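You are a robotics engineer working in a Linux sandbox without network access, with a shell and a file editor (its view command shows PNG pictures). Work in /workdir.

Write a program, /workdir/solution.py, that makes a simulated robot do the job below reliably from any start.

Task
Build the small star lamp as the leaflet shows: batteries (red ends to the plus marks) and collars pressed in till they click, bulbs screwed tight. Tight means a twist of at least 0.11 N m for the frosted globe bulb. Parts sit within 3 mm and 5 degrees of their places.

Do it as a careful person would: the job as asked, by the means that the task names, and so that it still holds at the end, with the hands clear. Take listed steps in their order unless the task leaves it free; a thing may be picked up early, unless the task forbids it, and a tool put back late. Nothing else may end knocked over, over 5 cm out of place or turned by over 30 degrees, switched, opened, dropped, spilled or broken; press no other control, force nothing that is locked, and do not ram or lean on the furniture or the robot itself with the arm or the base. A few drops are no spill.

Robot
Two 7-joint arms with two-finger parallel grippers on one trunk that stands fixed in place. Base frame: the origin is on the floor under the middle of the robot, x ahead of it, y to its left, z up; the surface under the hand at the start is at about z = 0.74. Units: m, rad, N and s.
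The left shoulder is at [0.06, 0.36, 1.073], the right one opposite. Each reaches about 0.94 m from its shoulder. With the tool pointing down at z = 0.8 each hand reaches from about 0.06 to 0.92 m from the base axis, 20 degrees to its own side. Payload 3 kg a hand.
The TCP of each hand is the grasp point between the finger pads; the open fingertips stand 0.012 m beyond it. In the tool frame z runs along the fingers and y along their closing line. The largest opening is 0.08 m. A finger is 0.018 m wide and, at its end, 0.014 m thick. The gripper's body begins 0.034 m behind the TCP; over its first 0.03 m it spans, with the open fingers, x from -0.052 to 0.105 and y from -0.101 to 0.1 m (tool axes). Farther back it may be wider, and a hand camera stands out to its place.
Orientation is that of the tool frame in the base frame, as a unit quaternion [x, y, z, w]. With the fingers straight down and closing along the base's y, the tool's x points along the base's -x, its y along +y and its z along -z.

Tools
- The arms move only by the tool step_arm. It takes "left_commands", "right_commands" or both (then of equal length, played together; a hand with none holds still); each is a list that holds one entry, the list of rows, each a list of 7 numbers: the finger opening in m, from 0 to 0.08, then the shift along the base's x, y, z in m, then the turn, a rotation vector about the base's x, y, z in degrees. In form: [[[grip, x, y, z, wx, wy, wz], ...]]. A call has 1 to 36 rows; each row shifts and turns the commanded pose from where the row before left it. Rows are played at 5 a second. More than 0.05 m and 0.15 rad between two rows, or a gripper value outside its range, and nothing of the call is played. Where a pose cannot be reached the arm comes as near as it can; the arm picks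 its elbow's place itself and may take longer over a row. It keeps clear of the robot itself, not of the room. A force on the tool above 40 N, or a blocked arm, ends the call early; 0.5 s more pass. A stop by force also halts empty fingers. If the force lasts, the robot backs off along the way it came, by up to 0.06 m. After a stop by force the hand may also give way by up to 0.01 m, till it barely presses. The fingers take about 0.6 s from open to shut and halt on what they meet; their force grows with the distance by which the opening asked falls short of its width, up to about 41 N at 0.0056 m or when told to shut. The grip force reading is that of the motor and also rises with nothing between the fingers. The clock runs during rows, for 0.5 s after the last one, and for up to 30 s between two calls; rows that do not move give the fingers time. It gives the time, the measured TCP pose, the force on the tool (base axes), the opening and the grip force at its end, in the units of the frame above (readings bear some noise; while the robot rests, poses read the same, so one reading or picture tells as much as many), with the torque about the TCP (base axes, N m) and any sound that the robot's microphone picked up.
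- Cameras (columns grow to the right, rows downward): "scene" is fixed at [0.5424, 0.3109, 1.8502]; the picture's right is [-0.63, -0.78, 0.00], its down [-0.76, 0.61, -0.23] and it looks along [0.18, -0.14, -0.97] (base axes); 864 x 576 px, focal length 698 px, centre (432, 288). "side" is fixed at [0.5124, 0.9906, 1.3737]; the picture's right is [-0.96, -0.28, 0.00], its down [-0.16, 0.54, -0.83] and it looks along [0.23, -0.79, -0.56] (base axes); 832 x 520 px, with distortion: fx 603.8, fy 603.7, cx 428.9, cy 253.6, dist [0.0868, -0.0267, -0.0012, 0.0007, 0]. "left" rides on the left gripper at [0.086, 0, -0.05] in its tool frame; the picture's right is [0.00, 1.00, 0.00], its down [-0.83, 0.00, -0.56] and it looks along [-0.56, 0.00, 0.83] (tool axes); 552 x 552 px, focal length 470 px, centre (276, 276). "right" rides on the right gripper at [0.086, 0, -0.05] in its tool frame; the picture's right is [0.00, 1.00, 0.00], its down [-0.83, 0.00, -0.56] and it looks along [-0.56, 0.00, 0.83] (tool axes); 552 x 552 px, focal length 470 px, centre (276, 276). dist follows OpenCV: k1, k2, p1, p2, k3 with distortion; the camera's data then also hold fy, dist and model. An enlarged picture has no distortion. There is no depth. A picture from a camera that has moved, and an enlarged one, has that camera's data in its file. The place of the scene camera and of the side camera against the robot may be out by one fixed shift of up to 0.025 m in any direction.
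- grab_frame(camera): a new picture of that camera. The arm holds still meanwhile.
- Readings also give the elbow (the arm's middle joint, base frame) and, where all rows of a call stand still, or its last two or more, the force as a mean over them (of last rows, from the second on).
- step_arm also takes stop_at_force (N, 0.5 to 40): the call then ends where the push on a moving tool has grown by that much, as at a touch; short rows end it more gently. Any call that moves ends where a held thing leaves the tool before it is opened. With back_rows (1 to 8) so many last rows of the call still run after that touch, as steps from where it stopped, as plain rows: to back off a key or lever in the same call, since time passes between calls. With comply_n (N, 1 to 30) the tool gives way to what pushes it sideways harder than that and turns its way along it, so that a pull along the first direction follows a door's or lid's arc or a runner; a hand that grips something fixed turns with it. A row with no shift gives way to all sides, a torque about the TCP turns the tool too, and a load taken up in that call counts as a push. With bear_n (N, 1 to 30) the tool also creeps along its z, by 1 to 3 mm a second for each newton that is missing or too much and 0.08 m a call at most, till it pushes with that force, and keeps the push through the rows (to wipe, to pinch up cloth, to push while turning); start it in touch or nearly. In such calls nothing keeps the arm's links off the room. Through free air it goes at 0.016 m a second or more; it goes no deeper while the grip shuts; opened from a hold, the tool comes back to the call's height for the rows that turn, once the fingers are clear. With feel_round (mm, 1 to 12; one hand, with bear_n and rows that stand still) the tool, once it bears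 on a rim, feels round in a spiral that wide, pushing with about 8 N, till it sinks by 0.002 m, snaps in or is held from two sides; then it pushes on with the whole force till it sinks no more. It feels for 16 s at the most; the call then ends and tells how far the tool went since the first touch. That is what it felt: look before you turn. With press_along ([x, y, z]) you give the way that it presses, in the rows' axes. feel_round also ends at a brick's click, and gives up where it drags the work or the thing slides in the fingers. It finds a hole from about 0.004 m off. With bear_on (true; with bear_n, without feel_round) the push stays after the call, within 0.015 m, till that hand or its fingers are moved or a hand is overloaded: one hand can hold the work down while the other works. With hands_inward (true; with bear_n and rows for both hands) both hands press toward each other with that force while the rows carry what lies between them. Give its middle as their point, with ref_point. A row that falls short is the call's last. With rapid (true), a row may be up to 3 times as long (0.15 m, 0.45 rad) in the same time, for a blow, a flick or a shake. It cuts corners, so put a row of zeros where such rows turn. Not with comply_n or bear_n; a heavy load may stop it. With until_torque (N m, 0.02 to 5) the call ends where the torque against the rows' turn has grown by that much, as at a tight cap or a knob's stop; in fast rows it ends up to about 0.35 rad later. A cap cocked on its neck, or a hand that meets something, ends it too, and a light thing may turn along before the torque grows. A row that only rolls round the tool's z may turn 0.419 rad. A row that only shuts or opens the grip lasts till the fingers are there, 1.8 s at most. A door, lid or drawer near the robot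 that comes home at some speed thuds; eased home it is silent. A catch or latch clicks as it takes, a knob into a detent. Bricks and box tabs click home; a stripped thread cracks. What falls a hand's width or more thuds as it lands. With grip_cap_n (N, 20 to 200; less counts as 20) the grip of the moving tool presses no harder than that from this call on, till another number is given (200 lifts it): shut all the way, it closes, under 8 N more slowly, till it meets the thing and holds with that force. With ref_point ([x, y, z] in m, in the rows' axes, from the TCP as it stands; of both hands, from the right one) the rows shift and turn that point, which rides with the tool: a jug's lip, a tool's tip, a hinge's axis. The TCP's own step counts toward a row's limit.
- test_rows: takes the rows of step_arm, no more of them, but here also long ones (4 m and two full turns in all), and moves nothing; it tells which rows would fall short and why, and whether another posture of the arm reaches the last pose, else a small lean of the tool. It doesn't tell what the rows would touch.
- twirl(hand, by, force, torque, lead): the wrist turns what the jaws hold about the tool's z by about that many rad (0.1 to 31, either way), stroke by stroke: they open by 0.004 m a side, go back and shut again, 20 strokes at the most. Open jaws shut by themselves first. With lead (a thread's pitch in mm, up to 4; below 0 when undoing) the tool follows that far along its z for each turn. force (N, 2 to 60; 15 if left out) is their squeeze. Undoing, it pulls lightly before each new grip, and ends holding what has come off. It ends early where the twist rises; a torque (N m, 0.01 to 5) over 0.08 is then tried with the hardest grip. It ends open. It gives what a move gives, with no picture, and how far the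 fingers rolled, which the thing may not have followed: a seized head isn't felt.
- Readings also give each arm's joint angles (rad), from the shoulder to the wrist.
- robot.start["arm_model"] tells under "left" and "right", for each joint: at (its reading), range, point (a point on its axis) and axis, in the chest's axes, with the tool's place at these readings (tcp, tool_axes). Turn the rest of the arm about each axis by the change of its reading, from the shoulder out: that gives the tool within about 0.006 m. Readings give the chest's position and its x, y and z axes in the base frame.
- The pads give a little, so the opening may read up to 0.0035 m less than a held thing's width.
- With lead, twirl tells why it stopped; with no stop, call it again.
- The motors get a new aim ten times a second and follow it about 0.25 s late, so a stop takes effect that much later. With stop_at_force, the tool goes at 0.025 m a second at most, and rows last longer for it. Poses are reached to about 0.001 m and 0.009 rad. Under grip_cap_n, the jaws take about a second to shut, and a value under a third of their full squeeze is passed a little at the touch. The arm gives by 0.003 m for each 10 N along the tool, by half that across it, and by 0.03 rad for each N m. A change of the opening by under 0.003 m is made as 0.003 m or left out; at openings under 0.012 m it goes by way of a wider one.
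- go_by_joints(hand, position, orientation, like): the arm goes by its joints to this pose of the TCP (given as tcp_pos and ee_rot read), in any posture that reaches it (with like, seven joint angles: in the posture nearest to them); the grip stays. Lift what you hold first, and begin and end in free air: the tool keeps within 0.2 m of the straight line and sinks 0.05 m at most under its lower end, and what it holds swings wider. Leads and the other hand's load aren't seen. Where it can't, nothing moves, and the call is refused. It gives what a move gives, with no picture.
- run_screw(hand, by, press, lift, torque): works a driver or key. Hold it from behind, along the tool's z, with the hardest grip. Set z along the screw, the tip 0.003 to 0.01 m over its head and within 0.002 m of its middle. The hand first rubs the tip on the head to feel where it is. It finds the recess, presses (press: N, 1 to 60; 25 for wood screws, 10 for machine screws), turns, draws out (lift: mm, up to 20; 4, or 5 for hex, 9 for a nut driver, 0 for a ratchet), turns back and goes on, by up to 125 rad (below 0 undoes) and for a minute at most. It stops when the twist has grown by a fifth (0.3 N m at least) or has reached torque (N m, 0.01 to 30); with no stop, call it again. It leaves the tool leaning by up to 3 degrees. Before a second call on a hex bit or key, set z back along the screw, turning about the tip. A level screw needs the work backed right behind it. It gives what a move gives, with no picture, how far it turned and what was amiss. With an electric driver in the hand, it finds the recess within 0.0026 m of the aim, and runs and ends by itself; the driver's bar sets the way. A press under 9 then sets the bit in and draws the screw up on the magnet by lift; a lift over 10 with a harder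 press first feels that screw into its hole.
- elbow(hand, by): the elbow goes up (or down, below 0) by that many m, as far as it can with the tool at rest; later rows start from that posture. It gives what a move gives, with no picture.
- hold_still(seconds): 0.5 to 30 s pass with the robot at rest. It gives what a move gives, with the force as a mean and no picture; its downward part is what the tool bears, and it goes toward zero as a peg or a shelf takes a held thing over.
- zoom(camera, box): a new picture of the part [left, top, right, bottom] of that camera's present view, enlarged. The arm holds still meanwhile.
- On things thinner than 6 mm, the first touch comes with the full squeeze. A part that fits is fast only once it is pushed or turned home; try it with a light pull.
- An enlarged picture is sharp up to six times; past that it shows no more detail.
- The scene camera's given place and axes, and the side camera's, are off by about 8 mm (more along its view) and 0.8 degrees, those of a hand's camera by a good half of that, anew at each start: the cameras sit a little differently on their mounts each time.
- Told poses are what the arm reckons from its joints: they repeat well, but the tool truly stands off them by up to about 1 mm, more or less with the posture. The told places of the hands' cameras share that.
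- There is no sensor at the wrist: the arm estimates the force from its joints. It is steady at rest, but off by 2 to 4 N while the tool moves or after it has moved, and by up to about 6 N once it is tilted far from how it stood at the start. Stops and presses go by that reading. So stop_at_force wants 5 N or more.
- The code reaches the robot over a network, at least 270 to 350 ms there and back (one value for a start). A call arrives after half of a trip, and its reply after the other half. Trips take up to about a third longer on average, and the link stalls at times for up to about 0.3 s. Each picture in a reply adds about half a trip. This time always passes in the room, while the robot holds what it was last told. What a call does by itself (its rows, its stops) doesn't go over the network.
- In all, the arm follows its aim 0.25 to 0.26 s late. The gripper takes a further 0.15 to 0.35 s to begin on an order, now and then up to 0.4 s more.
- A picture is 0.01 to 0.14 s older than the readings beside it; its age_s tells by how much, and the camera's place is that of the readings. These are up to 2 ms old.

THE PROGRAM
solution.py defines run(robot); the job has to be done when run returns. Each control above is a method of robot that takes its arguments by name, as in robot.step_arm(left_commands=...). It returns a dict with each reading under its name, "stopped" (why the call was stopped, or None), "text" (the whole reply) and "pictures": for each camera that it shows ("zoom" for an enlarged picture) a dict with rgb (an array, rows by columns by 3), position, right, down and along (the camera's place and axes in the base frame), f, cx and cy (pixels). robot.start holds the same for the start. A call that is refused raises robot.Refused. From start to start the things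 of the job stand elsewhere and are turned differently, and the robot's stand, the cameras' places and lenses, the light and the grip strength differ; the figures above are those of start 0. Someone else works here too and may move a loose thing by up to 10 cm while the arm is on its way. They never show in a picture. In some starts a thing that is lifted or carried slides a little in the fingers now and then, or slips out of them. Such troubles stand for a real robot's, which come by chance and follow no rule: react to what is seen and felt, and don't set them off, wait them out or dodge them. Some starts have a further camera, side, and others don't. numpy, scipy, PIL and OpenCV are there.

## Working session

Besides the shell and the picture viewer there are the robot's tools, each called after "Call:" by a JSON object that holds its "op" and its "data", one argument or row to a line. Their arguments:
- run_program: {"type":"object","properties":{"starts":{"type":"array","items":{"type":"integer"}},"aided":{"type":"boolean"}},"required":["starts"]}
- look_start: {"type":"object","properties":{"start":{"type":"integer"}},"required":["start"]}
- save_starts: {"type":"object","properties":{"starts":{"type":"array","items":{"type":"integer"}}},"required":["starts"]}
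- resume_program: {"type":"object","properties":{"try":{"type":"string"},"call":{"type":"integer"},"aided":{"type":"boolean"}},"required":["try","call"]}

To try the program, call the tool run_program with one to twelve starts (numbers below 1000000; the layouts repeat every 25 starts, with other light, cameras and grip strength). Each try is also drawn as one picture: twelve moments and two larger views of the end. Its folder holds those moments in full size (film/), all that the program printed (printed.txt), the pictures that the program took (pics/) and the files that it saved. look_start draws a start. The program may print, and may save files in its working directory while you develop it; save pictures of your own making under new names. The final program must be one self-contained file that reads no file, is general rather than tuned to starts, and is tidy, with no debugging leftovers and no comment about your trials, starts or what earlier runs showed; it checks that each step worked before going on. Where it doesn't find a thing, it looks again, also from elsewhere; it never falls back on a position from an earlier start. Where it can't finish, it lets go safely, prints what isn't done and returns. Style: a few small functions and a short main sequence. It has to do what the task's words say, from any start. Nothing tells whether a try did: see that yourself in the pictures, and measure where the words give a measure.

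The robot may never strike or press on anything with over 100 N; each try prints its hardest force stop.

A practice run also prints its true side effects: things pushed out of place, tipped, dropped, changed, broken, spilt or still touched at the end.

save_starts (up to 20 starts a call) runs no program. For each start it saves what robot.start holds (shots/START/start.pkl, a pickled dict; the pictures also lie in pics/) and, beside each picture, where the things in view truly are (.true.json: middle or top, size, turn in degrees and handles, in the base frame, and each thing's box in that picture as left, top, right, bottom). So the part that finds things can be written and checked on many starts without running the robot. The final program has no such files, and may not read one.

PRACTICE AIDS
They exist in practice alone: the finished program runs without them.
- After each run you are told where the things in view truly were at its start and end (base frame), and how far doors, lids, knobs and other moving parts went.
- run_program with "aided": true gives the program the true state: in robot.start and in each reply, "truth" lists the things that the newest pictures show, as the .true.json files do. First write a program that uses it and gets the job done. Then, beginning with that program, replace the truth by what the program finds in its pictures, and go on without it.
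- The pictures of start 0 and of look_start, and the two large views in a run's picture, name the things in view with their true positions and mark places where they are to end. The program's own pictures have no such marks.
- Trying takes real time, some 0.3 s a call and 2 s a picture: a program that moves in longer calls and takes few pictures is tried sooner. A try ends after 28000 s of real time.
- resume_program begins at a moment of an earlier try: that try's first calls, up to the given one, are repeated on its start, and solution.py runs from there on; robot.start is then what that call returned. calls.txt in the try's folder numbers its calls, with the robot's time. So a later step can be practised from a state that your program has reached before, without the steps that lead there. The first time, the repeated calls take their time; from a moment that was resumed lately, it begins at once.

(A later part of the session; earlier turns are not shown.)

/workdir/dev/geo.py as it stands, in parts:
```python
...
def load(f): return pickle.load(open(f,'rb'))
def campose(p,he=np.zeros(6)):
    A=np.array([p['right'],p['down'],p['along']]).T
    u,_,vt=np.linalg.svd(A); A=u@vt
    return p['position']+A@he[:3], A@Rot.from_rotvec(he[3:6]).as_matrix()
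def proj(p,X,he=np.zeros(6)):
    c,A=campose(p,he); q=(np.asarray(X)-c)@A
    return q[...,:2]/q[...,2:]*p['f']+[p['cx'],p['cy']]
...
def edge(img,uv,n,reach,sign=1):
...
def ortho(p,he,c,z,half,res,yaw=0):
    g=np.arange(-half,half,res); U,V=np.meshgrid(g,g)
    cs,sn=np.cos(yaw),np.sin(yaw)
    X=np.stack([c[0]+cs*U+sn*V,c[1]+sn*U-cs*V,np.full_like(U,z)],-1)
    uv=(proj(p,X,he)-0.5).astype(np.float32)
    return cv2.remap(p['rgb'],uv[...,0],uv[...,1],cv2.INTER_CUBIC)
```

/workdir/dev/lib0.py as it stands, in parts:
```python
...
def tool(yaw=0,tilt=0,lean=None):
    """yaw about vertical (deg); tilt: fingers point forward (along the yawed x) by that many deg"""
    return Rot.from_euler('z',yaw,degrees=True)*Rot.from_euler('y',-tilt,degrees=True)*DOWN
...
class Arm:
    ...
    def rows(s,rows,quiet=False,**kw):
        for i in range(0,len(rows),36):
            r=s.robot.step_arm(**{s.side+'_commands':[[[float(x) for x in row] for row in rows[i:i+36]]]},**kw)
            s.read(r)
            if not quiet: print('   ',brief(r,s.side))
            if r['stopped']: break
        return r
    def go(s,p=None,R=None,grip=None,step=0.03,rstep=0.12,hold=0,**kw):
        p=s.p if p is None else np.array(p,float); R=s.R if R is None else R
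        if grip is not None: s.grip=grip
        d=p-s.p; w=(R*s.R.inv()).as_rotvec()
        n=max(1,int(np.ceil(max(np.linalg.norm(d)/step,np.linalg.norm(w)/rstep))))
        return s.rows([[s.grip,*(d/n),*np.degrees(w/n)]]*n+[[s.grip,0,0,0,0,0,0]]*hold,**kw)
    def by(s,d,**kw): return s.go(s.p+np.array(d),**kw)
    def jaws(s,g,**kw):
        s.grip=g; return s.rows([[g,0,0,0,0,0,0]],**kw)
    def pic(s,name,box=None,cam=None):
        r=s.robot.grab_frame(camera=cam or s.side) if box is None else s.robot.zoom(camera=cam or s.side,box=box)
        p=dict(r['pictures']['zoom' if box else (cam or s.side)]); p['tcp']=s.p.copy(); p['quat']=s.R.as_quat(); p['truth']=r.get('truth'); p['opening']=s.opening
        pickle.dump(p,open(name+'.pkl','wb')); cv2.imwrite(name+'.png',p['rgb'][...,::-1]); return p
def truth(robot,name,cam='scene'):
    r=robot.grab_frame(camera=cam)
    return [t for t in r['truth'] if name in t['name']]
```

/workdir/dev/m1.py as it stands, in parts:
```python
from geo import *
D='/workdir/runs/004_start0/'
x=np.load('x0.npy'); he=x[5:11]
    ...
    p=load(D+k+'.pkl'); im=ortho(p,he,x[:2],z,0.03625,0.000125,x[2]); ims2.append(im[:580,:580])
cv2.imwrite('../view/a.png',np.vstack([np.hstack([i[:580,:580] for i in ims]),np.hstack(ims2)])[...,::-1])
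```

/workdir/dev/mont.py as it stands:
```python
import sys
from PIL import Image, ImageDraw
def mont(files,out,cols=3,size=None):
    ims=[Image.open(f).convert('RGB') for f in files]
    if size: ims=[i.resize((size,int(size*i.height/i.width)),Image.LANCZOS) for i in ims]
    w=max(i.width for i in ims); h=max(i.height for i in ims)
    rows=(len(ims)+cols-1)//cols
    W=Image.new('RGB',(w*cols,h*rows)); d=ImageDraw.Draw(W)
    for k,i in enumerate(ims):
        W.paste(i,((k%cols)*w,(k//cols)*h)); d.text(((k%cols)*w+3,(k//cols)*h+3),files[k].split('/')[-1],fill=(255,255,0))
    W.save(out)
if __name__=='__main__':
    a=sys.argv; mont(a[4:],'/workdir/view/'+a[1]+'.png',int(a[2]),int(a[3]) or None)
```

View /workdir/view/a.png

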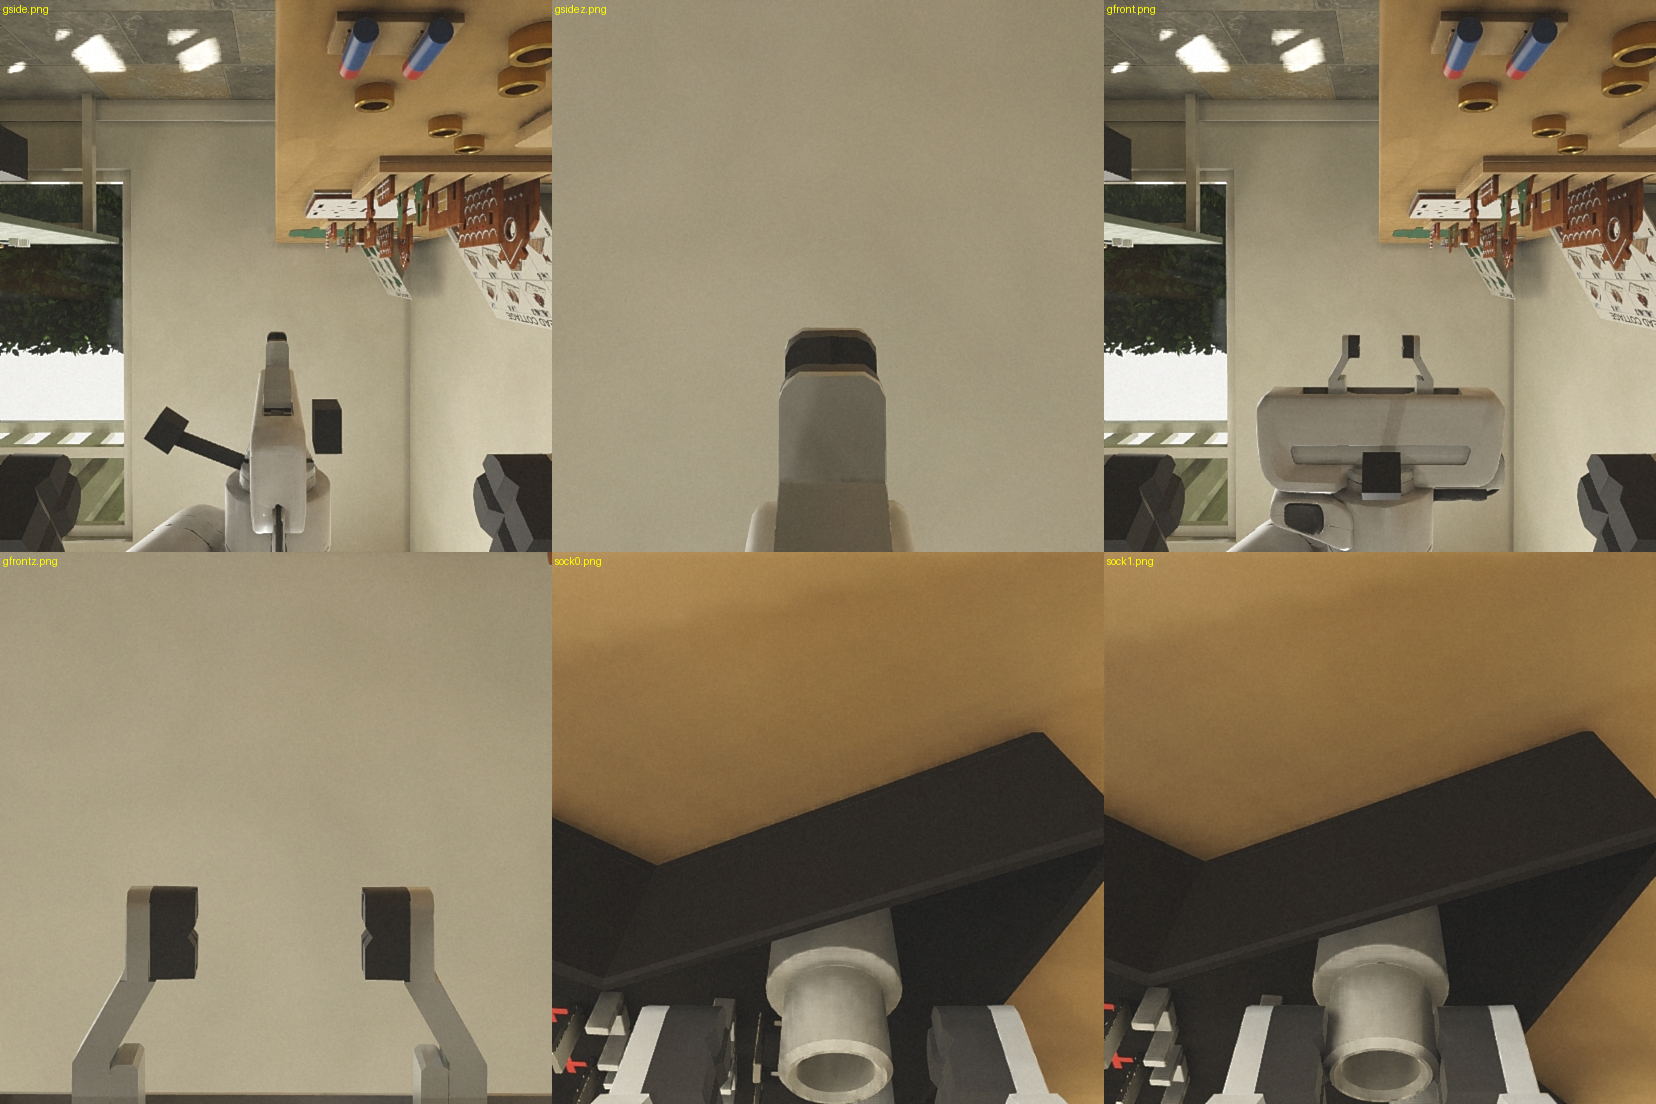

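```bash
cd /workdir/dev; cat > m2.py <<'E'
from geo import *
D='/workdir/runs/004_start0/'
x0=np.load('x0.npy'); he=x0[5:11]
p=load(D+'face0.pkl'); p1=load(D+'face1.pkl')
def chan(p):
    a=p['rgb'].astype(float)+5; return gaussian_filter(100*np.log(a[...,0]/a[...,1]),0.7)
th=np.linspace(0,2*np.pi,36,endpoint=False)
def model(x):
    cx,cy,yaw,z,Ro,Ri,rs,rh=x; P=[];T=[]
    a=yaw+np.arange(11)*np.pi/5; r=np.where(np.arange(11)%2,Ri,Ro); V=np.stack([r*np.cos(a),r*np.sin(a)],1)
    for i in range(10):
        t=np.linspace(.1,.9,15)[:,None]; P.append(V[i]*(1-t)+V[i+1]*t); d=V[i+1]-V[i]; T.append(np.tile([d[1],-d[0]]/np.linalg.norm(d),(15,1)))
    for i in range(5):
        u=np.stack([np.cos(th),np.sin(th)],1); P.append(rs*np.array([np.cos(a[2*i]),np.sin(a[2*i])])+rh*u); T.append(-u)
    P=np.vstack(P)+[cx,cy]; T=np.vstack(T)
    return np.c_[P,np.full(len(P),z)],np.c_[T,np.zeros(len(P))]
yaw=np.radians(22); x=np.array([0.763-0.0123*np.cos(yaw),0.485-0.0123*np.sin(yaw),yaw,0.742,0.133,0.055,0.0743,0.012])
for reach in (12,6,3,3):
    obs=[]
    for q in (p,p1):
        X,N=model(x); uv=proj(q,X,he); t=proj(q,X+1e-4*np.cross([0,0,1],N),he)-uv; n=np.stack([t[:,1],-t[:,0]],1); n/=np.linalg.norm(n,axis=1)[:,None]
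        n*=np.sign(((proj(q,X+1e-4*N,he)-uv)*n).sum(1))[:,None]
        e,st=edge(chan(q),uv,n,reach,-1)
        far=((X-q['position'])*N).sum(1)>0
        obs.append((q,e,n,np.clip(st/5,0,1)*((uv>5)&(uv<547)).all(1)*(uv[:,1]<440),far))
    def res(x):
        X,N=model(x); r=[]
        for q,e,n,w,far in obs:
            Y=X.copy(); Y[~far,2]=0.74
            r.append(w*((proj(q,Y,he)-e)*n).sum(1))
        return np.concatenate(r)
    s=least_squares(res,x,x_scale=0.01,loss='soft_l1',f_scale=0.5); x=s.x; print(x.round(5),np.sqrt(np.mean(s.fun**2)))
im=ortho(p,he,x[:2],0.743,0.14,0.0003,x[2])
cv2.imwrite('../view/a.png',im[...,::-1])
# knob: plane through the axis, facing the camera
def prof(q,c,he,half=0.02,z0=0.735,z1=0.805,res=0.0001):
    d=np.array([*c,0])-campose(q,he)[0]; d[2]=0; d/=np.linalg.norm(d); s=np.array([d[1],-d[0],0])
    U,V=np.meshgrid(np.arange(-half,half,res),np.arange(z1,z0,-res))
    X=np.array([*c,0])+U[...,None]*s+V[...,None]*np.array([0,0,1])
    uv=(proj(q,X,he)-0.5).astype(np.float32); im=cv2.remap(q['rgb'],uv[...,0],uv[...,1],cv2.INTER_CUBIC)
    for z in np.arange(0.74,0.805,0.005): 
        y=int((z1-z)/res); cv2.line(im,(0,y),(20,y),(255,0,0)); cv2.putText(im,f'{z*1000:.0f}',(22,y+4),0,0.4,(255,0,0))
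    for u in np.arange(-half,half,0.005): xx=int((u+half)/res); cv2.line(im,(xx,0),(xx,15),(255,0,0))
    return im
cv2.imwrite('../view/b.png',np.hstack([prof(p1,x[:2],he),prof(load('/workdir/runs/005_start0/sock0.pkl'),[0.7613+0.0743*np.cos(-0.0988+np.radians(144)),0.1483+0.0743*np.sin(-0.0988+np.radians(144))],he)])[...,::-1])
E
python3 m2.py
```

```text
[0.75292 0.48008 0.38599 0.74313 0.13378 0.06533 0.07468 0.01171] 3.254046781903745
[0.75281 0.48008 0.38457 0.7433  0.13303 0.06568 0.07461 0.01175] 1.980182510449701
[0.75266 0.48008 0.3849  0.74334 0.13289 0.06573 0.07458 0.01169] 2.3935663940742353
[0.75263 0.48006 0.38488 0.74335 0.1329  0.06572 0.07458 0.01168] 2.385760571966043
```

View /workdir/view/a.png

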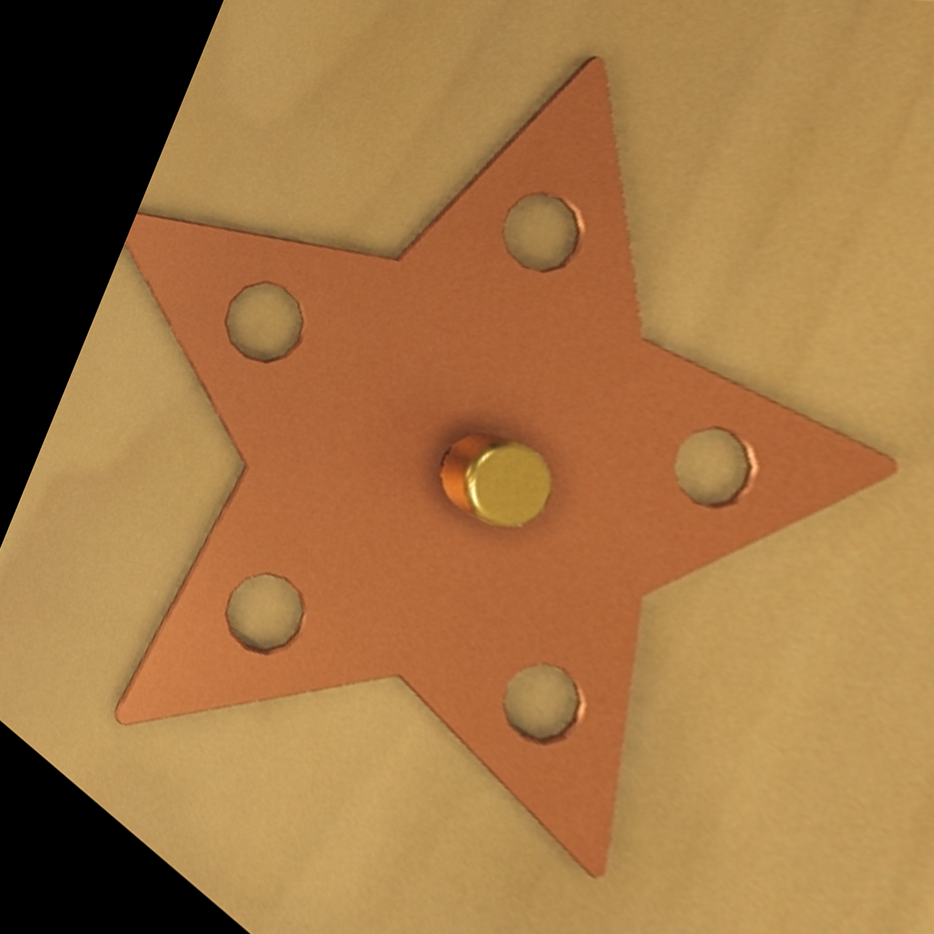

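View /workdir/view/b.png

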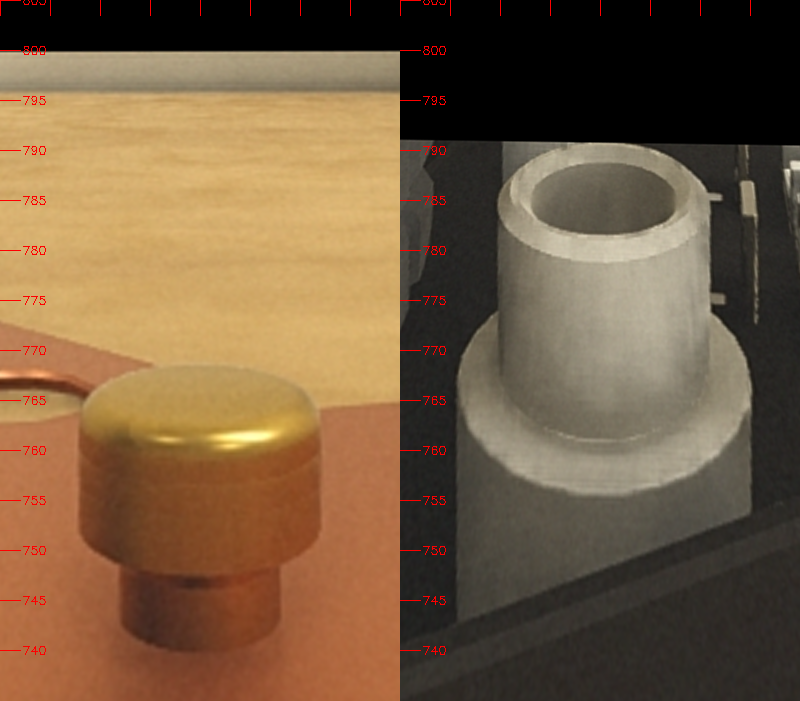

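```bash
cd /workdir/dev; cat >> lib0.py <<'E'
def exact(A,p,R=None,**kw):
    R=A.R if R is None else R
    A.go(p,R,hold=2,quiet=True,**kw)
    for _ in range(3):
        e=np.linalg.norm(A.p-p); a=(R*A.R.inv()).magnitude()
        if e<0.0003 and a<0.004: break
        A.go(p,R,hold=2,quiet=True)
    print('  exact',np.round(p,4),((A.p-p)*1000).round(1),np.degrees((R*A.R.inv()).as_rotvec()).round(2),A.f)
def short(A):
    r=A.last; k=A.side
    extra={a:b for a,b in r.items() if not a.startswith(('left','right','chest')) and a not in('text','pictures','truth','time_s','stopped')}
    print('    t',r['time_s'],'p',A.p,'f',A.f,'tq',r[k+'_torque'],'op',A.opening,'gf',r[k+'_grip_force'],r['stopped'] or '',extra or '')
def probe(A,dz,n,fmax=30,**kw):
    for i in range(n):
        A.rows([[A.grip,0,0,dz,0,0,0],[A.grip,0,0,0,0,0,0],[A.grip,0,0,0,0,0,0]],quiet=True,**kw); short(A)
        if A.last['stopped'] or abs(A.f[2])>fmax: break
PANC=np.array([0.7613,0.1483]); PANA=-0.0988
def inpan(x,y,z):
    c,s=np.cos(PANA),np.sin(PANA); return np.array([PANC[0]+c*x-s*y,PANC[1]+s*x+c*y,0.74+z])
def sock(i,z=0.045):
    a=i*2*np.pi/5; return inpan(0.0744*np.cos(a),0.0744*np.sin(a),z)
E
cat > e3.py <<'E'
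def run(robot):
    L=Arm(robot,'left'); R=Arm(robot,'right')
    R.go([0.5,-0.4,1.05],quiet=True)
    for k,(b,yaw,sx) in enumerate([((0.639,-0.041),-91,0.0145),((0.598,-0.039),-92,-0.0145)]):
        L.go([b[0],b[1],0.84],tool(yaw),grip=0.03,quiet=True)
        exact(L,[b[0],b[1],0.7605],tool(yaw),step=0.02)
        L.pic(f'b{k}pre')
        L.jaws(0.0); L.by([0,0,0.07],quiet=True); short(L); L.pic(f'b{k}held')
        Rp=tool(np.degrees(PANA)-90)
        L.go(inpan(sx,0,0.09),Rp,quiet=True)
        exact(L,inpan(sx,0,0.0235+0.014),Rp); L.pic(f'b{k}over')
        probe(L,-0.002,4); probe(L,-0.001,22,36); L.pic(f'b{k}in')
        print(L.last['text'])
        L.by([0,0,0.004],quiet=True); short(L)
        L.jaws(0.017,quiet=True); short(L); L.by([0,0,0.06],quiet=True); short(L); L.pic(f'b{k}after')
        print(truth(robot,'blue battery','left'))
    f=np.array([0.7527,0.4801]); fa=np.degrees(0.385)
    L.go([0.7,0.3,0.86],tool(0),grip=0.045,quiet=True)
    L.go([*f,0.82],tool(fa),quiet=True); exact(L,[*f,0.759],tool(fa),step=0.02)
    L.jaws(0.0); L.by([0,0,0.07],quiet=True); short(L); L.pic('fheld')
    Rp=tool(np.degrees(PANA))
    L.go(inpan(0,0,0.09),Rp,quiet=True); exact(L,inpan(0,0,0.019+0.05),Rp); L.pic('fover')
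    probe(L,-0.002,14,10); L.pic('fin')
    L.jaws(0.04); L.by([0,0,0.06],quiet=True); L.pic('fafter')
    L.go([0.65,0.15,0.96],quiet=True); L.pic('fafter2'); print(truth(robot,'star','left'))
E
cat lib0.py e3.py > ../solution.py
```

```text
(no output)
```

Call:
{"op": "run_program", "data": {
  "starts": [0],
  "aided": true
}}

```text
start 0: the program ran to its end; ended at 183 s after 128 calls; force stops 0; side effects: none; picture: runs/006_start0/film.png
truly, at the start (base frame, m): black star pan middle [0.774, 0.147, 0.762], turned -96.0 degrees; copper star face middle [0.763, 0.485, 0.753], turned -68.0 degrees; blue battery middle [0.598, -0.039, 0.753], turned -92.0 degrees; blue battery middle [0.639, -0.041, 0.753], turned -91.0 degrees; brass collar middle [0.708, -0.045, 0.747], turned -114.0 degrees; brass collar middle [0.727, -0.098, 0.747], turned -84.0 degrees; brass collar middle [0.711, -0.206, 0.747], turned -89.0 degrees; brass collar middle [0.628, -0.132, 0.747], turned -114.0 degrees; brass collar middle [0.76, -0.269, 0.747], turned -68.0 degrees; frosted globe bulb middle [0.876, -0.069, 0.773], turned -89.0 degrees; frosted globe bulb middle [0.877, -0.137, 0.773], turned -89.0 degrees; frosted globe bulb middle [0.878, -0.205, 0.773], turned -89.0 degrees; frosted globe bulb middle [0.812, -0.104, 0.773], turned -89.0 degrees; frosted globe bulb middle [0.813, -0.172, 0.773], turned -89.0 degrees; gingerbread fence middle [0.699, -0.397, 0.77], turned -90.0 degrees; flat-topped fir biscuit middle [0.749, -0.402, 0.785], turned -90.0 degrees
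truly, at the end (base frame, m): black star pan middle [0.774, 0.147, 0.762], turned -96.0 degrees; copper star face middle [0.773, 0.147, 0.78], turned -96.0 degrees; blue battery middle [0.747, 0.149, 0.756], turned -96.0 degrees; blue battery middle [0.776, 0.146, 0.756], turned -96.0 degrees; brass collar middle [0.708, -0.045, 0.747], turned -114.0 degrees; brass collar middle [0.727, -0.098, 0.747], turned -84.0 degrees; brass collar middle [0.711, -0.206, 0.747], turned -89.0 degrees; brass collar middle [0.628, -0.132, 0.747], turned -114.0 degrees; brass collar middle [0.76, -0.269, 0.747], turned -68.0 degrees; frosted globe bulb middle [0.876, -0.069, 0.773], turned -89.0 degrees; frosted globe bulb middle [0.877, -0.137, 0.773], turned -89.0 degrees; frosted globe bulb middle [0.878, -0.205, 0.773], turned -89.0 degrees; frosted globe bulb middle [0.812, -0.104, 0.773], turned -89.0 degrees; frosted globe bulb middle [0.813, -0.172, 0.773], turned -89.0 degrees; battery rest middle [0.619, -0.04, 0.744], turned -92.0 degrees; gingerbread fence middle [0.699, -0.397, 0.77], turned -90.0 degrees
: 12, 'foot_top_z': [0.748, 0.765]}]
  exact [0.7527 0.4801 0.759 ] [-0.3  0.1 -0.4] [-0.22 -0.04  0.05] [-0.1 -0.5 -0.8]
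    time_s: 143.6 | left_tcp_pos: [0.7524, 0.4802, 0.7587] | left_ee_rot: [-0.191, 0.982, 0.002, 0.0] | left_ft_force: [0.1, -0.6, -0.8] | left_mean force: [-0.13, -0.43, -0.72] | left_torque: [0.19, -0.06, 0.14] | left_opening: 0.0233 | left_grip_force: 41.5
    t 145.1 p [0.7524 0.4801 0.8286] f [ 0.8 -0.8 -3.2] tq [0.2, 0.05, 0.14] op 0.0233 gf 41.0  
  exact [0.7613 0.1483 0.809 ] [ 0.1 -0.5  0.4] [ 0.11 -0.01  0.07] [-0.4  0.9 -2.1]
    t 156.6 p [0.7616 0.1491 0.8071] f [-0.8  0.4 -1.6] tq [0.01, -0.4, 0.11] op 0.0233 gf 41.1  
    t 158.1 p [0.7615 0.1489 0.8055] f [-0.2  0.1 -1.1] tq [-0.04, -0.28, 0.26] op 0.0233 gf 40.8  
    t 159.4 p [0.7614 0.1489 0.8039] f [-0.5  0.2  0.1] tq [-0.04, -0.26, 0.3] op 0.0233 gf 41.4  
    t 160.9 p [0.7614 0.1485 0.8038] f [-1.5  1.1  4.4] tq [-0.06, -0.22, 0.25] op 0.0233 gf 41.2  
    t 162.3 p [0.7622 0.148  0.8   ] f [ 2.4 -0.8 -0.1] tq [0.01, -0.19, 0.16] op 0.0233 gf 41.3  
    t 163.8 p [0.7624 0.1481 0.7976] f [ 2.3 -0.6 -0.5] tq [0.02, -0.19, 0.12] op 0.0233 gf 41.5  
    t 165.2 p [0.7622 0.1482 0.795 ] f [ 2.8 -0.9  0. ] tq [0.06, -0.13, 0.05] op 0.0233 gf 41.1  
    t 166.7 p [0.7621 0.148  0.7941] f [ 2.6 -0.8  0.2] tq [0.05, -0.13, 0.07] op 0.0233 gf 41.6  
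    t 168.2 p [0.762  0.1482 0.7915] f [ 3.1 -1.2 -0.1] tq [0.05, -0.19, -0.02] op 0.0233 gf 41.3  
    t 169.6 p [0.7618 0.1482 0.7899] f [ 3.5 -1.4  0.5] tq [0.05, -0.1, 0.0] op 0.0233 gf 40.8  
    t 171.1 p [0.7616 0.1483 0.7871] f [ 3.3 -1.3 -0.3] tq [-0.04, -0.11, 0.14] op 0.0233 gf 40.5  
    t 172.5 p [0.7615 0.1484 0.7857] f [ 0.8 -0.1  0.7] tq [-0.01, -0.15, 0.13] op 0.0233 gf 40.7  
    t 173.9 p [0.7617 0.1484 0.7857] f [-1.   0.2  4.4] tq [0.0, -0.17, 0.07] op 0.0233 gf 41.2  
    t 175.3 p [0.7617 0.1484 0.7857] f [-0.5 -0.6  7.4] tq [0.11, -0.13, 0.14] op 0.0233 gf 40.6  
    time_s: 178.1 | left_tcp_pos: [0.7617, 0.1485, 0.7857] | left_ee_rot: [0.05, 0.999, 0.001, 0.001] | left_ft_force: [0.3, -0.1, 1.3] | left_mean force: [0.34, -0.11, 1.28] | left_torque: [0.06, -0.2, 0.12] | left_opening: 0.0403 | left_grip_force: 0.0
[{'name': 'black star pan', 'centre': [0.774, 0.147, 0.762], 'size': [0.263, 0.25, 0.045], 'yaw': -96.0, 'tilt': 0, 'foot_top_z': [0.74, 0.785]}, {'name': 'copper star face', 'centre': [0.773, 0.147, 0.78], 'size': [0.246, 0.234, 0.025], 'yaw': -96.0, 'tilt': 0, 'foot_top_z': [0.767, 0.792]}]
```

```bash
cd /workdir/runs/006_start0; cut -c1-330 printed.txt | head -110; python3 ../../dev/mont.py a 4 430 b0held.png b0over.png b0in.png b0after.png b1held.png b1over.png b1in.png b1after.png fheld.png fover.png fin.png fafter2.png
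```

```text
  exact [ 0.639  -0.041   0.7605] [-0.3  0.3  0.4] [-0.08  0.08 -0.03] [ 0.9 -1.   0.1]
    time_s: 13.8 | left_tcp_pos: [0.6386, -0.0407, 0.7611] | left_ee_rot: [0.713, 0.701, 0.001, 0.0] | left_ft_force: [0.6, -0.9, 0.6] | left_mean force: [0.67, -0.92, 0.4] | left_torque: [0.13, -0.03, 0.02] | left_opening: 0.013 | left_grip_force: 40.8
    t 15.2 p [ 0.6387 -0.0406  0.8304] f [ 0.1 -1.3 -0.7] tq [0.27, -0.08, 0.19] op 0.013 gf 41.0  
  exact [0.7757 0.1469 0.7775] [-0.2  0.2 -0.1] [-0.09 -0.24  0.02] [0.6 0.2 0.3]
    t 26.4 p [0.7756 0.1471 0.776 ] f [0.4 0.2 0.3] tq [0.07, 0.02, 0.07] op 0.013 gf 40.5  
    t 27.8 p [0.7757 0.1472 0.7736] f [0.6 0.1 0.5] tq [0.07, 0.06, 0.06] op 0.013 gf 40.5  
    t 29.2 p [0.7756 0.1473 0.7718] f [ 0.9 -0.1  0.7] tq [-0.04, 0.04, 0.26] op 0.013 gf 41.1  
    t 30.7 p [0.7758 0.1468 0.7705] f [ 0.9 -0.9  2.4] tq [-0.03, -0.08, 0.17] op 0.013 gf 41.1  
    t 32.2 p [0.7758 0.1468 0.7701] f [-0.1 -0.4  4.8] tq [-0.03, -0.07, 0.18] op 0.013 gf 40.8  
    t 33.6 p [0.7758 0.1468 0.7701] f [-0.7 -0.2  5.5] tq [-0.02, -0.06, 0.18] op 0.013 gf 41.1  
    t 35.0 p [0.776  0.1467 0.7697] f [-1.2  0.   6.6] tq [-0.03, -0.07, 0.23] op 0.013 gf 40.7  
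    t 36.5 p [0.7761 0.1469 0.7687] f [-1.9  0.4  7.8] tq [-0.09, -0.06, 0.19] op 0.013 gf 41.2  
    t 37.9 p [0.7761 0.1469 0.7687] f [-2.8  0.7  9.3] tq [-0.1, -0.04, 0.2] op 0.013 gf 41.4  
    t 39.3 p [0.7761 0.1469 0.7687] f [-4.   1.  11.1] tq [-0.08, -0.05, 0.2] op 0.013 gf 41.1  
    t 40.8 p [0.7758 0.1469 0.7655] f [-1.4  0.   7. ] tq [-0.1, -0.05, 0.1] op 0.013 gf 41.3  
    t 42.2 p [0.7758 0.1471 0.7638] f [-0.3 -0.4  5.6] tq [-0.08, -0.06, 0.1] op 0.013 gf 40.7  {'heard': 'snap'}
    t 43.6 p [0.7759 0.1471 0.7638] f [-1.6  0.   7.7] tq [-0.08, -0.05, 0.09] op 0.013 gf 40.8  
    t 45.0 p [0.7758 0.1471 0.7638] f [-2.7  0.   9.3] tq [0.12, 0.01, 0.1] op 0.013 gf 41.2  
    t 46.5 p [0.7758 0.1471 0.7638] f [-3.9  0.4 11.3] tq [0.07, 0.03, 0.08] op 0.013 gf 41.2  
    t 48.1 p [0.7758 0.1471 0.7638] f [-5.   0.8 13.2] tq [0.07, 0.04, 0.08] op 0.013 gf 41.3  
    t 49.5 p [0.7759 0.147  0.7638] f [-6.   1.1 14.9] tq [0.09, 0.04, 0.07] op 0.013 gf 41.0  
    t 50.9 p [0.7759 0.147  0.7638] f [-7.1  1.5 16.7] tq [0.07, 0.05, 0.08] op 0.013 gf 40.7  
    t 52.3 p [0.7759 0.147  0.7638] f [-8.1  1.9 18.6] tq [0.07, 0.06, 0.07] op 0.013 gf 40.9  
    t 53.8 p [0.7759 0.147  0.7638] f [-9.2  2.3 20.5] tq [0.01, 0.06, 0.06] op 0.013 gf 41.3  
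    t 55.2 p [0.776  0.147  0.7638] f [-10.3   2.7  22.2] tq [0.06, 0.07, 0.06] op 0.013 gf 41.0  
    t 56.7 p [0.776  0.1471 0.7637] f [-8.1  1.3 23.3] tq [0.04, 0.07, 0.06] op 0.013 gf 40.3  
    t 58.1 p [0.776  0.1471 0.7637] f [-9.2  1.7 24.9] tq [-0.03, 0.07, 0.08] op 0.013 gf 41.3  
    t 59.5 p [0.776  0.147  0.7636] f [-10.3   2.   26.8] tq [0.03, 0.08, 0.07] op 0.013 gf 41.4  
    t 61.0 p [0.7761 0.147  0.7635] f [-11.3   2.4  28.5] tq [-0.05, 0.1, 0.06] op 0.013 gf 41.1  
    t 62.4 p [0.7761 0.147  0.7634] f [-12.5   2.7  30.4] tq [-0.05, 0.1, 0.06] op 0.0132 gf 40.5  
time_s: 62.4
left_tcp_pos: [0.7761, 0.147, 0.7634]
left_ee_rot: [0.742, 0.671, 0.002, 0.005]
left_ft_force: [-12.5, 2.7, 30.4]
left_mean force: [-12.48, 2.81, 30.42]
left_torque: [-0.05, 0.1, 0.06]
left_opening: 0.0132
left_grip_force: 40.5
left_joint angles: [0.098, 1.07, 0.271, 1.239, -0.311, 0.862, -1.236]
left_elbow: [0.372, 0.307, 1.1551]
right_tcp_pos: [0.4987, -0.4, 1.0503]
right_ee_rot: [0.0, 1.0, 0.0, 0.0]
right_ft_force: [-0.2, 0.3, -0.5]
right_mean force: [-0.31, 0.28, -0.41]
right_torque: [-0.19, -0.12, 0.08]
right_opening: 0.0801
right_grip_force: 0.1
right_joint angles: [-0.002, -0.295, -0.086, 2.447, -0.03, 0.99, -0.068]
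right_elbow: [0.047, -0.3671, 1.399]
left joints allow a turn about the tool's z of: [2.618, -3.665]
chest position: [-0.001, -0.0001, 1.0729]
chest axes: [[1.0, 0.0, 0.001], [0.0, 1.0, 0.0001], [-0.001, -0.0001, 1.0]]
    t 63.9 p [0.7761 0.147  0.7633] f [-8.4  1.6 23.4] tq [-0.06, 0.05, 0.07] op 0.0132 gf 41.5  
    t 66.4 p [0.776  0.1471 0.7633] f [ 0.8 -0.5  1.2] tq [-0.03, 0.01, 0.05] op 0.0172 gf 0.0  
    t 67.7 p [0.7752 0.1467 0.8114] f [0.5 0.7 0.9] tq [-0.27, -0.02, 0.1] op 0.0172 gf 0.1  
[{'name': 'blue battery', 'centre': [0.597, -0.04, 0.753], 'size': [0.05, 0.014, 0.015], 'yaw': -91.0, 'tilt': 11, 'foot_top_z': [0.745, 0.762]}, {'name': 'blue battery', 'centre': [0.776, 0.147, 0.756], 'size': [0.05, 0.014, 0.015], 'yaw': -96.0, 'tilt': 8, 'foot_top_z': [0.748, 0.764]}]
  exact [ 0.598  -0.039   0.7605] [-0.1 -0.1 -0.2] [ 0.    0.16 -0.06] [ 0.8 -0.8  0.4]
    time_s: 75.4 | left_tcp_pos: [0.5979, -0.0391, 0.7606] | left_ee_rot: [0.719, 0.695, 0.001, 0.001] | left_ft_force: [0.4, -0.8, 0.5] | left_mean force: [0.54, -0.74, 0.63] | left_torque: [-0.02, -0.1, 0.02] | left_opening: 0.0132 | left_grip_force: 41.0
    t 76.8 p [ 0.5979 -0.0387  0.8297] f [ 0.2 -0.2 -0.3] tq [0.07, -0.06, 0.02] op 0.0132 gf 41.6  
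  exact [0.7469 0.1497 0.7775] [ 0.  -0.  -0.2] [ 0.07 -0.25 -0.07] [-0.5 -0.1  0. ]
    t 87.7 p [0.7468 0.1499 0.7757] f [-0.4 -0.1  0.7] tq [0.06, -0.21, 0.13] op 0.0132 gf 41.3  
    t 89.2 p [0.7468 0.1496 0.7737] f [-0.5 -0.2  0.9] tq [0.0, -0.09, 0.2] op 0.0132 gf 40.7  
    t 90.6 p [0.747  0.1502 0.7717] f [-0.1  0.8  2.1] tq [0.13, -0.24, 0.15] op 0.0132 gf 41.1  
    t 92.1 p [0.747  0.1504 0.7714] f [-0.1  2.7  4.7] tq [0.06, -0.2, 0.12] op 0.0132 gf 40.8  
    t 93.5 p [0.7467 0.1502 0.7695] f [-0.3  2.4  4.1] tq [0.1, -0.24, 0.15] op 0.0132 gf 40.9  
    t 95.0 p [0.7467 0.1502 0.7695] f [-0.7  2.6  5.7] tq [0.12, -0.24, 0.14] op 0.0132 gf 41.6  
    t 96.5 p [0.7467 0.1502 0.7693] f [-1.3  2.8  7.1] tq [0.11, -0.24, 0.14] op 0.0132 gf 42.0  
    t 97.8 p [0.7466 0.1502 0.7685] f [-1.8  3.   7.4] tq [0.12, -0.22, 0.13] op 0.0132 gf 41.0  
    t 99.3 p [0.7467 0.1502 0.7685] f [-2.8  3.4  9.4] tq [0.13, -0.22, 0.12] op 0.0132 gf 41.6  
    t 100.7 p [0.7467 0.1502 0.7684] f [-3.8  3.7 11. ] tq [0.12, -0.22, 0.12] op 0.0132 gf 41.4  
    t 102.2 p [0.7471 0.1504 0.7657] f [-1.7  2.9  7.8] tq [0.12, -0.23, 0.22] op 0.0132 gf 40.6  
    t 103.6 p [0.7468 0.1501 0.7639] f [-0.7  2.4  6.1] tq [0.13, -0.24, 0.22] op 0.0132 gf 41.3  {'heard': 'snap'}
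    t 105.0 p [0.7469 0.1501 0.7639] f [-1.8  2.7  8.2] tq [0.15, -0.23, 0.2] op 0.0132 gf 40.9  
    t 106.4 p [0.7469 0.1501 0.7638] f [-2.8  3.1 10. ] tq [0.14, -0.22, 0.2] op 0.0132 gf 40.9  
    t 107.8 p [0.7469 0.1501 0.7638] f [-3.8  3.5 12. ] tq [0.13, -0.2, 0.2] op 0.0132 gf 41.0  
    t 109.3 p [0.7468 0.15   0.7635] f [-4.3  3.6 13.1] tq [0.07, -0.25, 0.14] op 0.0132 gf 40.6  
    t 110.7 p [0.7468 0.15   0.7634] f [-6.3  4.4 16.1] tq [0.04, -0.23, 0.13] op 0.0132 gf 41.1  
    t 112.1 p [0.7468 0.15   0.7634] f [-7.4  4.6 18. ] tq [0.06, -0.24, 0.13] op 0.0132 gf 41.2  
    t 113.5 p [0.7469 0.1499 0.7634] f [-8.4  5.1 19.9] tq [0.06, -0.23, 0.14] op 0.0132 gf 41.6  
    t 115.0 p [0.7469 0.1499 0.7634] f [-9.4  5.3 21.7] tq [0.07, -0.22, 0.13] op 0.0132 gf 40.8  
    t 116.4 p [0.7469 0.1499 0.7634] f [-10.3   5.7  23.5] tq [0.08, -0.21, 0.13] op 0.0132 gf 40.9  
    t 117.8 p [0.747  0.1499 0.7633] f [-11.3   5.9  25.5] tq [0.1, -0.18, 0.13] op 0.0132 gf 41.0  
    t 119.2 p [0.747  0.1499 0.7632] f [-11.2   5.9  25.3] tq [0.1, -0.2, 0.11] op 0.0132 gf 40.5  
    t 120.6 p [0.747  0.1499 0.7632] f [-12.3   6.4  27.4] tq [0.12, -0.17, 0.13] op 0.0132 gf 40.8  
    t 122.0 p [0.7472 0.1501 0.7628] f [-12.9   6.4  28.9] tq [0.14, -0.15, 0.14] op 0.0132 gf 41.2  
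    t 123.5 p [0.7474 0.1497 0.7617] f [-12.8   6.1  29. ] tq [0.09, -0.1, 0.11] op 0.0132 gf 41.6  
time_s: 123.5
left_tcp_pos: [0.7474, 0.1497, 0.7617]
left_ee_rot: [0.741, 0.672, 0.004, 0.001]
left_ft_force: [-12.8, 6.1, 29.0]
left_mean force: [-12.89, 6.08, 28.92]
left_torque: [0.09, -0.1, 0.11]
left_opening: 0.0132
left_grip_force: 41.6
left_joint angles: [0.087, 0.979, 0.265, 1.417, -0.323, 0.784, -1.199]
left_elbow: [0.364, 0.3119, 1.183]
right_tcp_pos: [0.4988, -0.3999, 1.0504]
right_ee_rot: [0.0, 1.0, 0.0, 0.0]
right_ft_force: [0.0, 0.4, 0.0]
right_mean force: [-0.01, 0.51, 0.0]
right_torque: [-0.13, -0.03, -0.03]
right_opening: 0.0801
right_grip_force: 0.1
right_joint angles: [-0.002, -0.295, -0.086, 2.447, -0.03, 0.99, -0.068]
right_elbow: [0.047, -0.3671, 1.399]
left joints allow a turn about the tool's z of: [2.618, -3.84]
chest position: [-0.0011, 0.0, 1.0729]
chest axes: [[1.0, 0.0, 0.0009], [0.0, 1.0, 0.0], [-0.0009, 0.0, 1.0]]
    t 125.0 p [0.7474 0.1497 0.7617] f [-9.3  5.2 22.1] tq [0.09, -0.15, 0.12] op 0.0132 gf 40.9  
    t 127.3 p [0.7474 0.1497 0.7617] f [ 0.  -0.6  1.1] tq [0.09, -0.16, 0.16] op 0.0174 gf 0.1  
```

View /workdir/view/a.png

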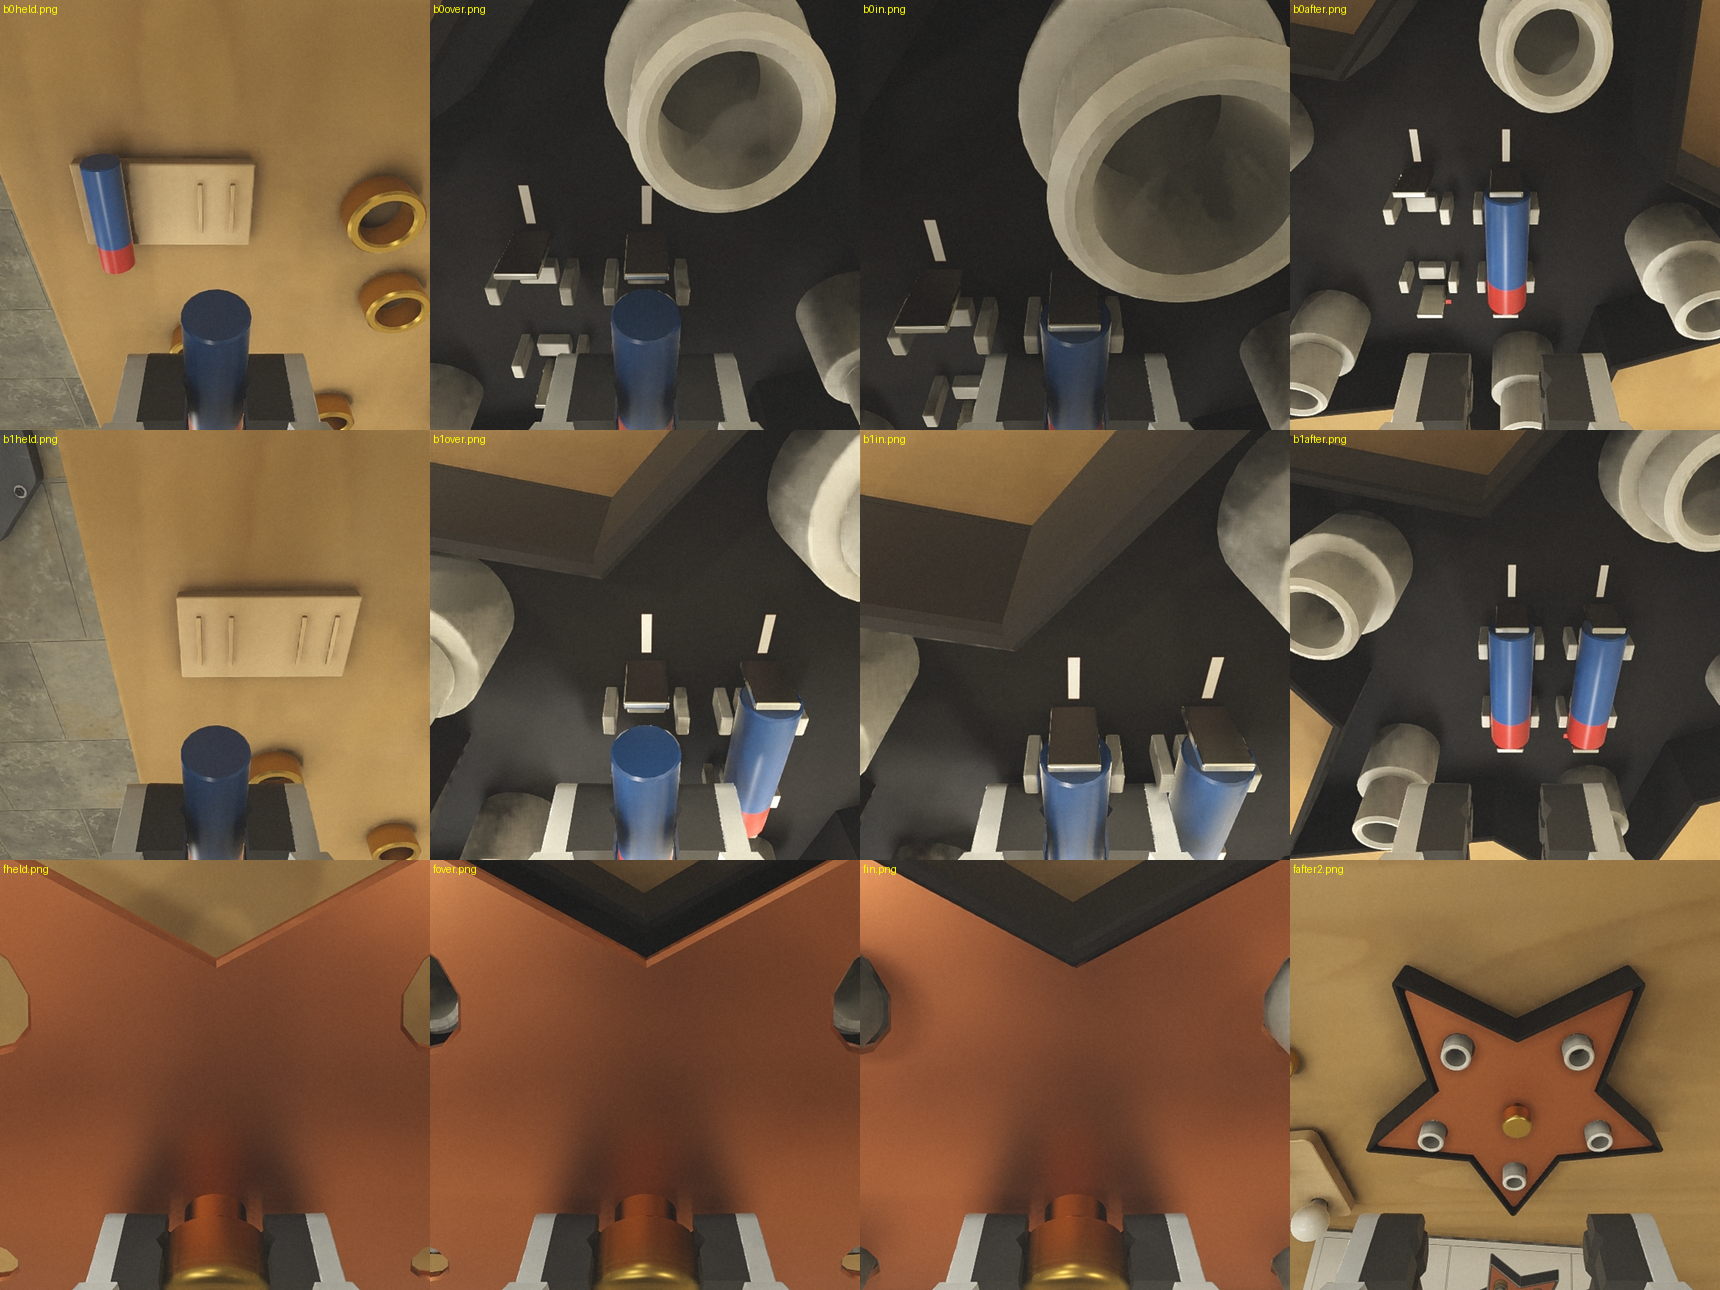

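```bash
cd /workdir/dev; cat > e4.py <<'E'
def az(side,p):
    return np.degrees(np.arctan2(p[1]-(0.36 if side=='left' else -0.36),p[0]-0.06))
def run(robot):
    L=Arm(robot,'left'); R=Arm(robot,'right')
    c=np.array([0.708,-0.045,0.757])
    L.go(c+[0,0,0.08],tool(-40),grip=0.045,quiet=True); L.pic('c0look'); exact(L,c,tool(-40),step=0.02)
    L.jaws(0); L.by([0,0,0.07],quiet=True); L.pic('c0held')
    L.go(sock(1,0.087),tool(0),quiet=True); exact(L,sock(1,0.045+0.017+0.003),tool(0)); L.pic('c0over')
    probe(L,-0.002,20,30); L.pic('c0in')
    L.jaws(0.04); L.by([0,0,0.08],quiet=True); L.pic('c0after')
    L.go([0.55,0.4,0.95],quiet=True)
    c=np.array([0.711,-0.206,0.7586]); T=tool(az('right',c),20)
    R.go(c+[0,0,0.08],T,grip=0.045,quiet=True); R.pic('c1look'); exact(R,c,T,step=0.02); R.pic('c1pre')
    R.jaws(0); R.by([0,0,0.07],quiet=True); R.pic('c1held')
    s=sock(4); T=tool(az('right',s),20)
    R.go(sock(4,0.087),T,quiet=True); exact(R,sock(4,0.045+0.0186+0.003),T); R.pic('c1over')
    probe(R,-0.002,22,30); R.pic('c1in')
    R.jaws(0.04); R.by([0,0,0.08],quiet=True); R.pic('c1after')
    print(truth(robot,'collar','right'))
    b=np.array([0.812,-0.104,0.7825]); T=tool(az('right',b),20)
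    R.go(b+[-0.04,0,0.09],T,grip=0.055,quiet=True); R.pic('u0look'); R.go(b+[0,0,0.05],T,quiet=True); exact(R,b,T,step=0.02); R.pic('u0pre')
    R.jaws(0); R.by([0,0,0.07],quiet=True); short(R); R.pic('u0held')
    T=tool(az('right',s),20)
    R.go(sock(4,0.11),T,quiet=True); exact(R,sock(4,0.045+0.038+0.003),T); R.pic('u0over')
    probe(R,-0.0015,14,10); R.pic('u0in')
    R.jaws(0.055); R.pic('u0rel'); R.by([-0.02,-0.01,0.06],quiet=True); R.pic('u0after')
    print(truth(robot,'bulb','right'))
    R.go([0.6,-0.2,0.9],quiet=True)
E
cat lib0.py e4.py > ../solution.py
```

```text
(no output)
```

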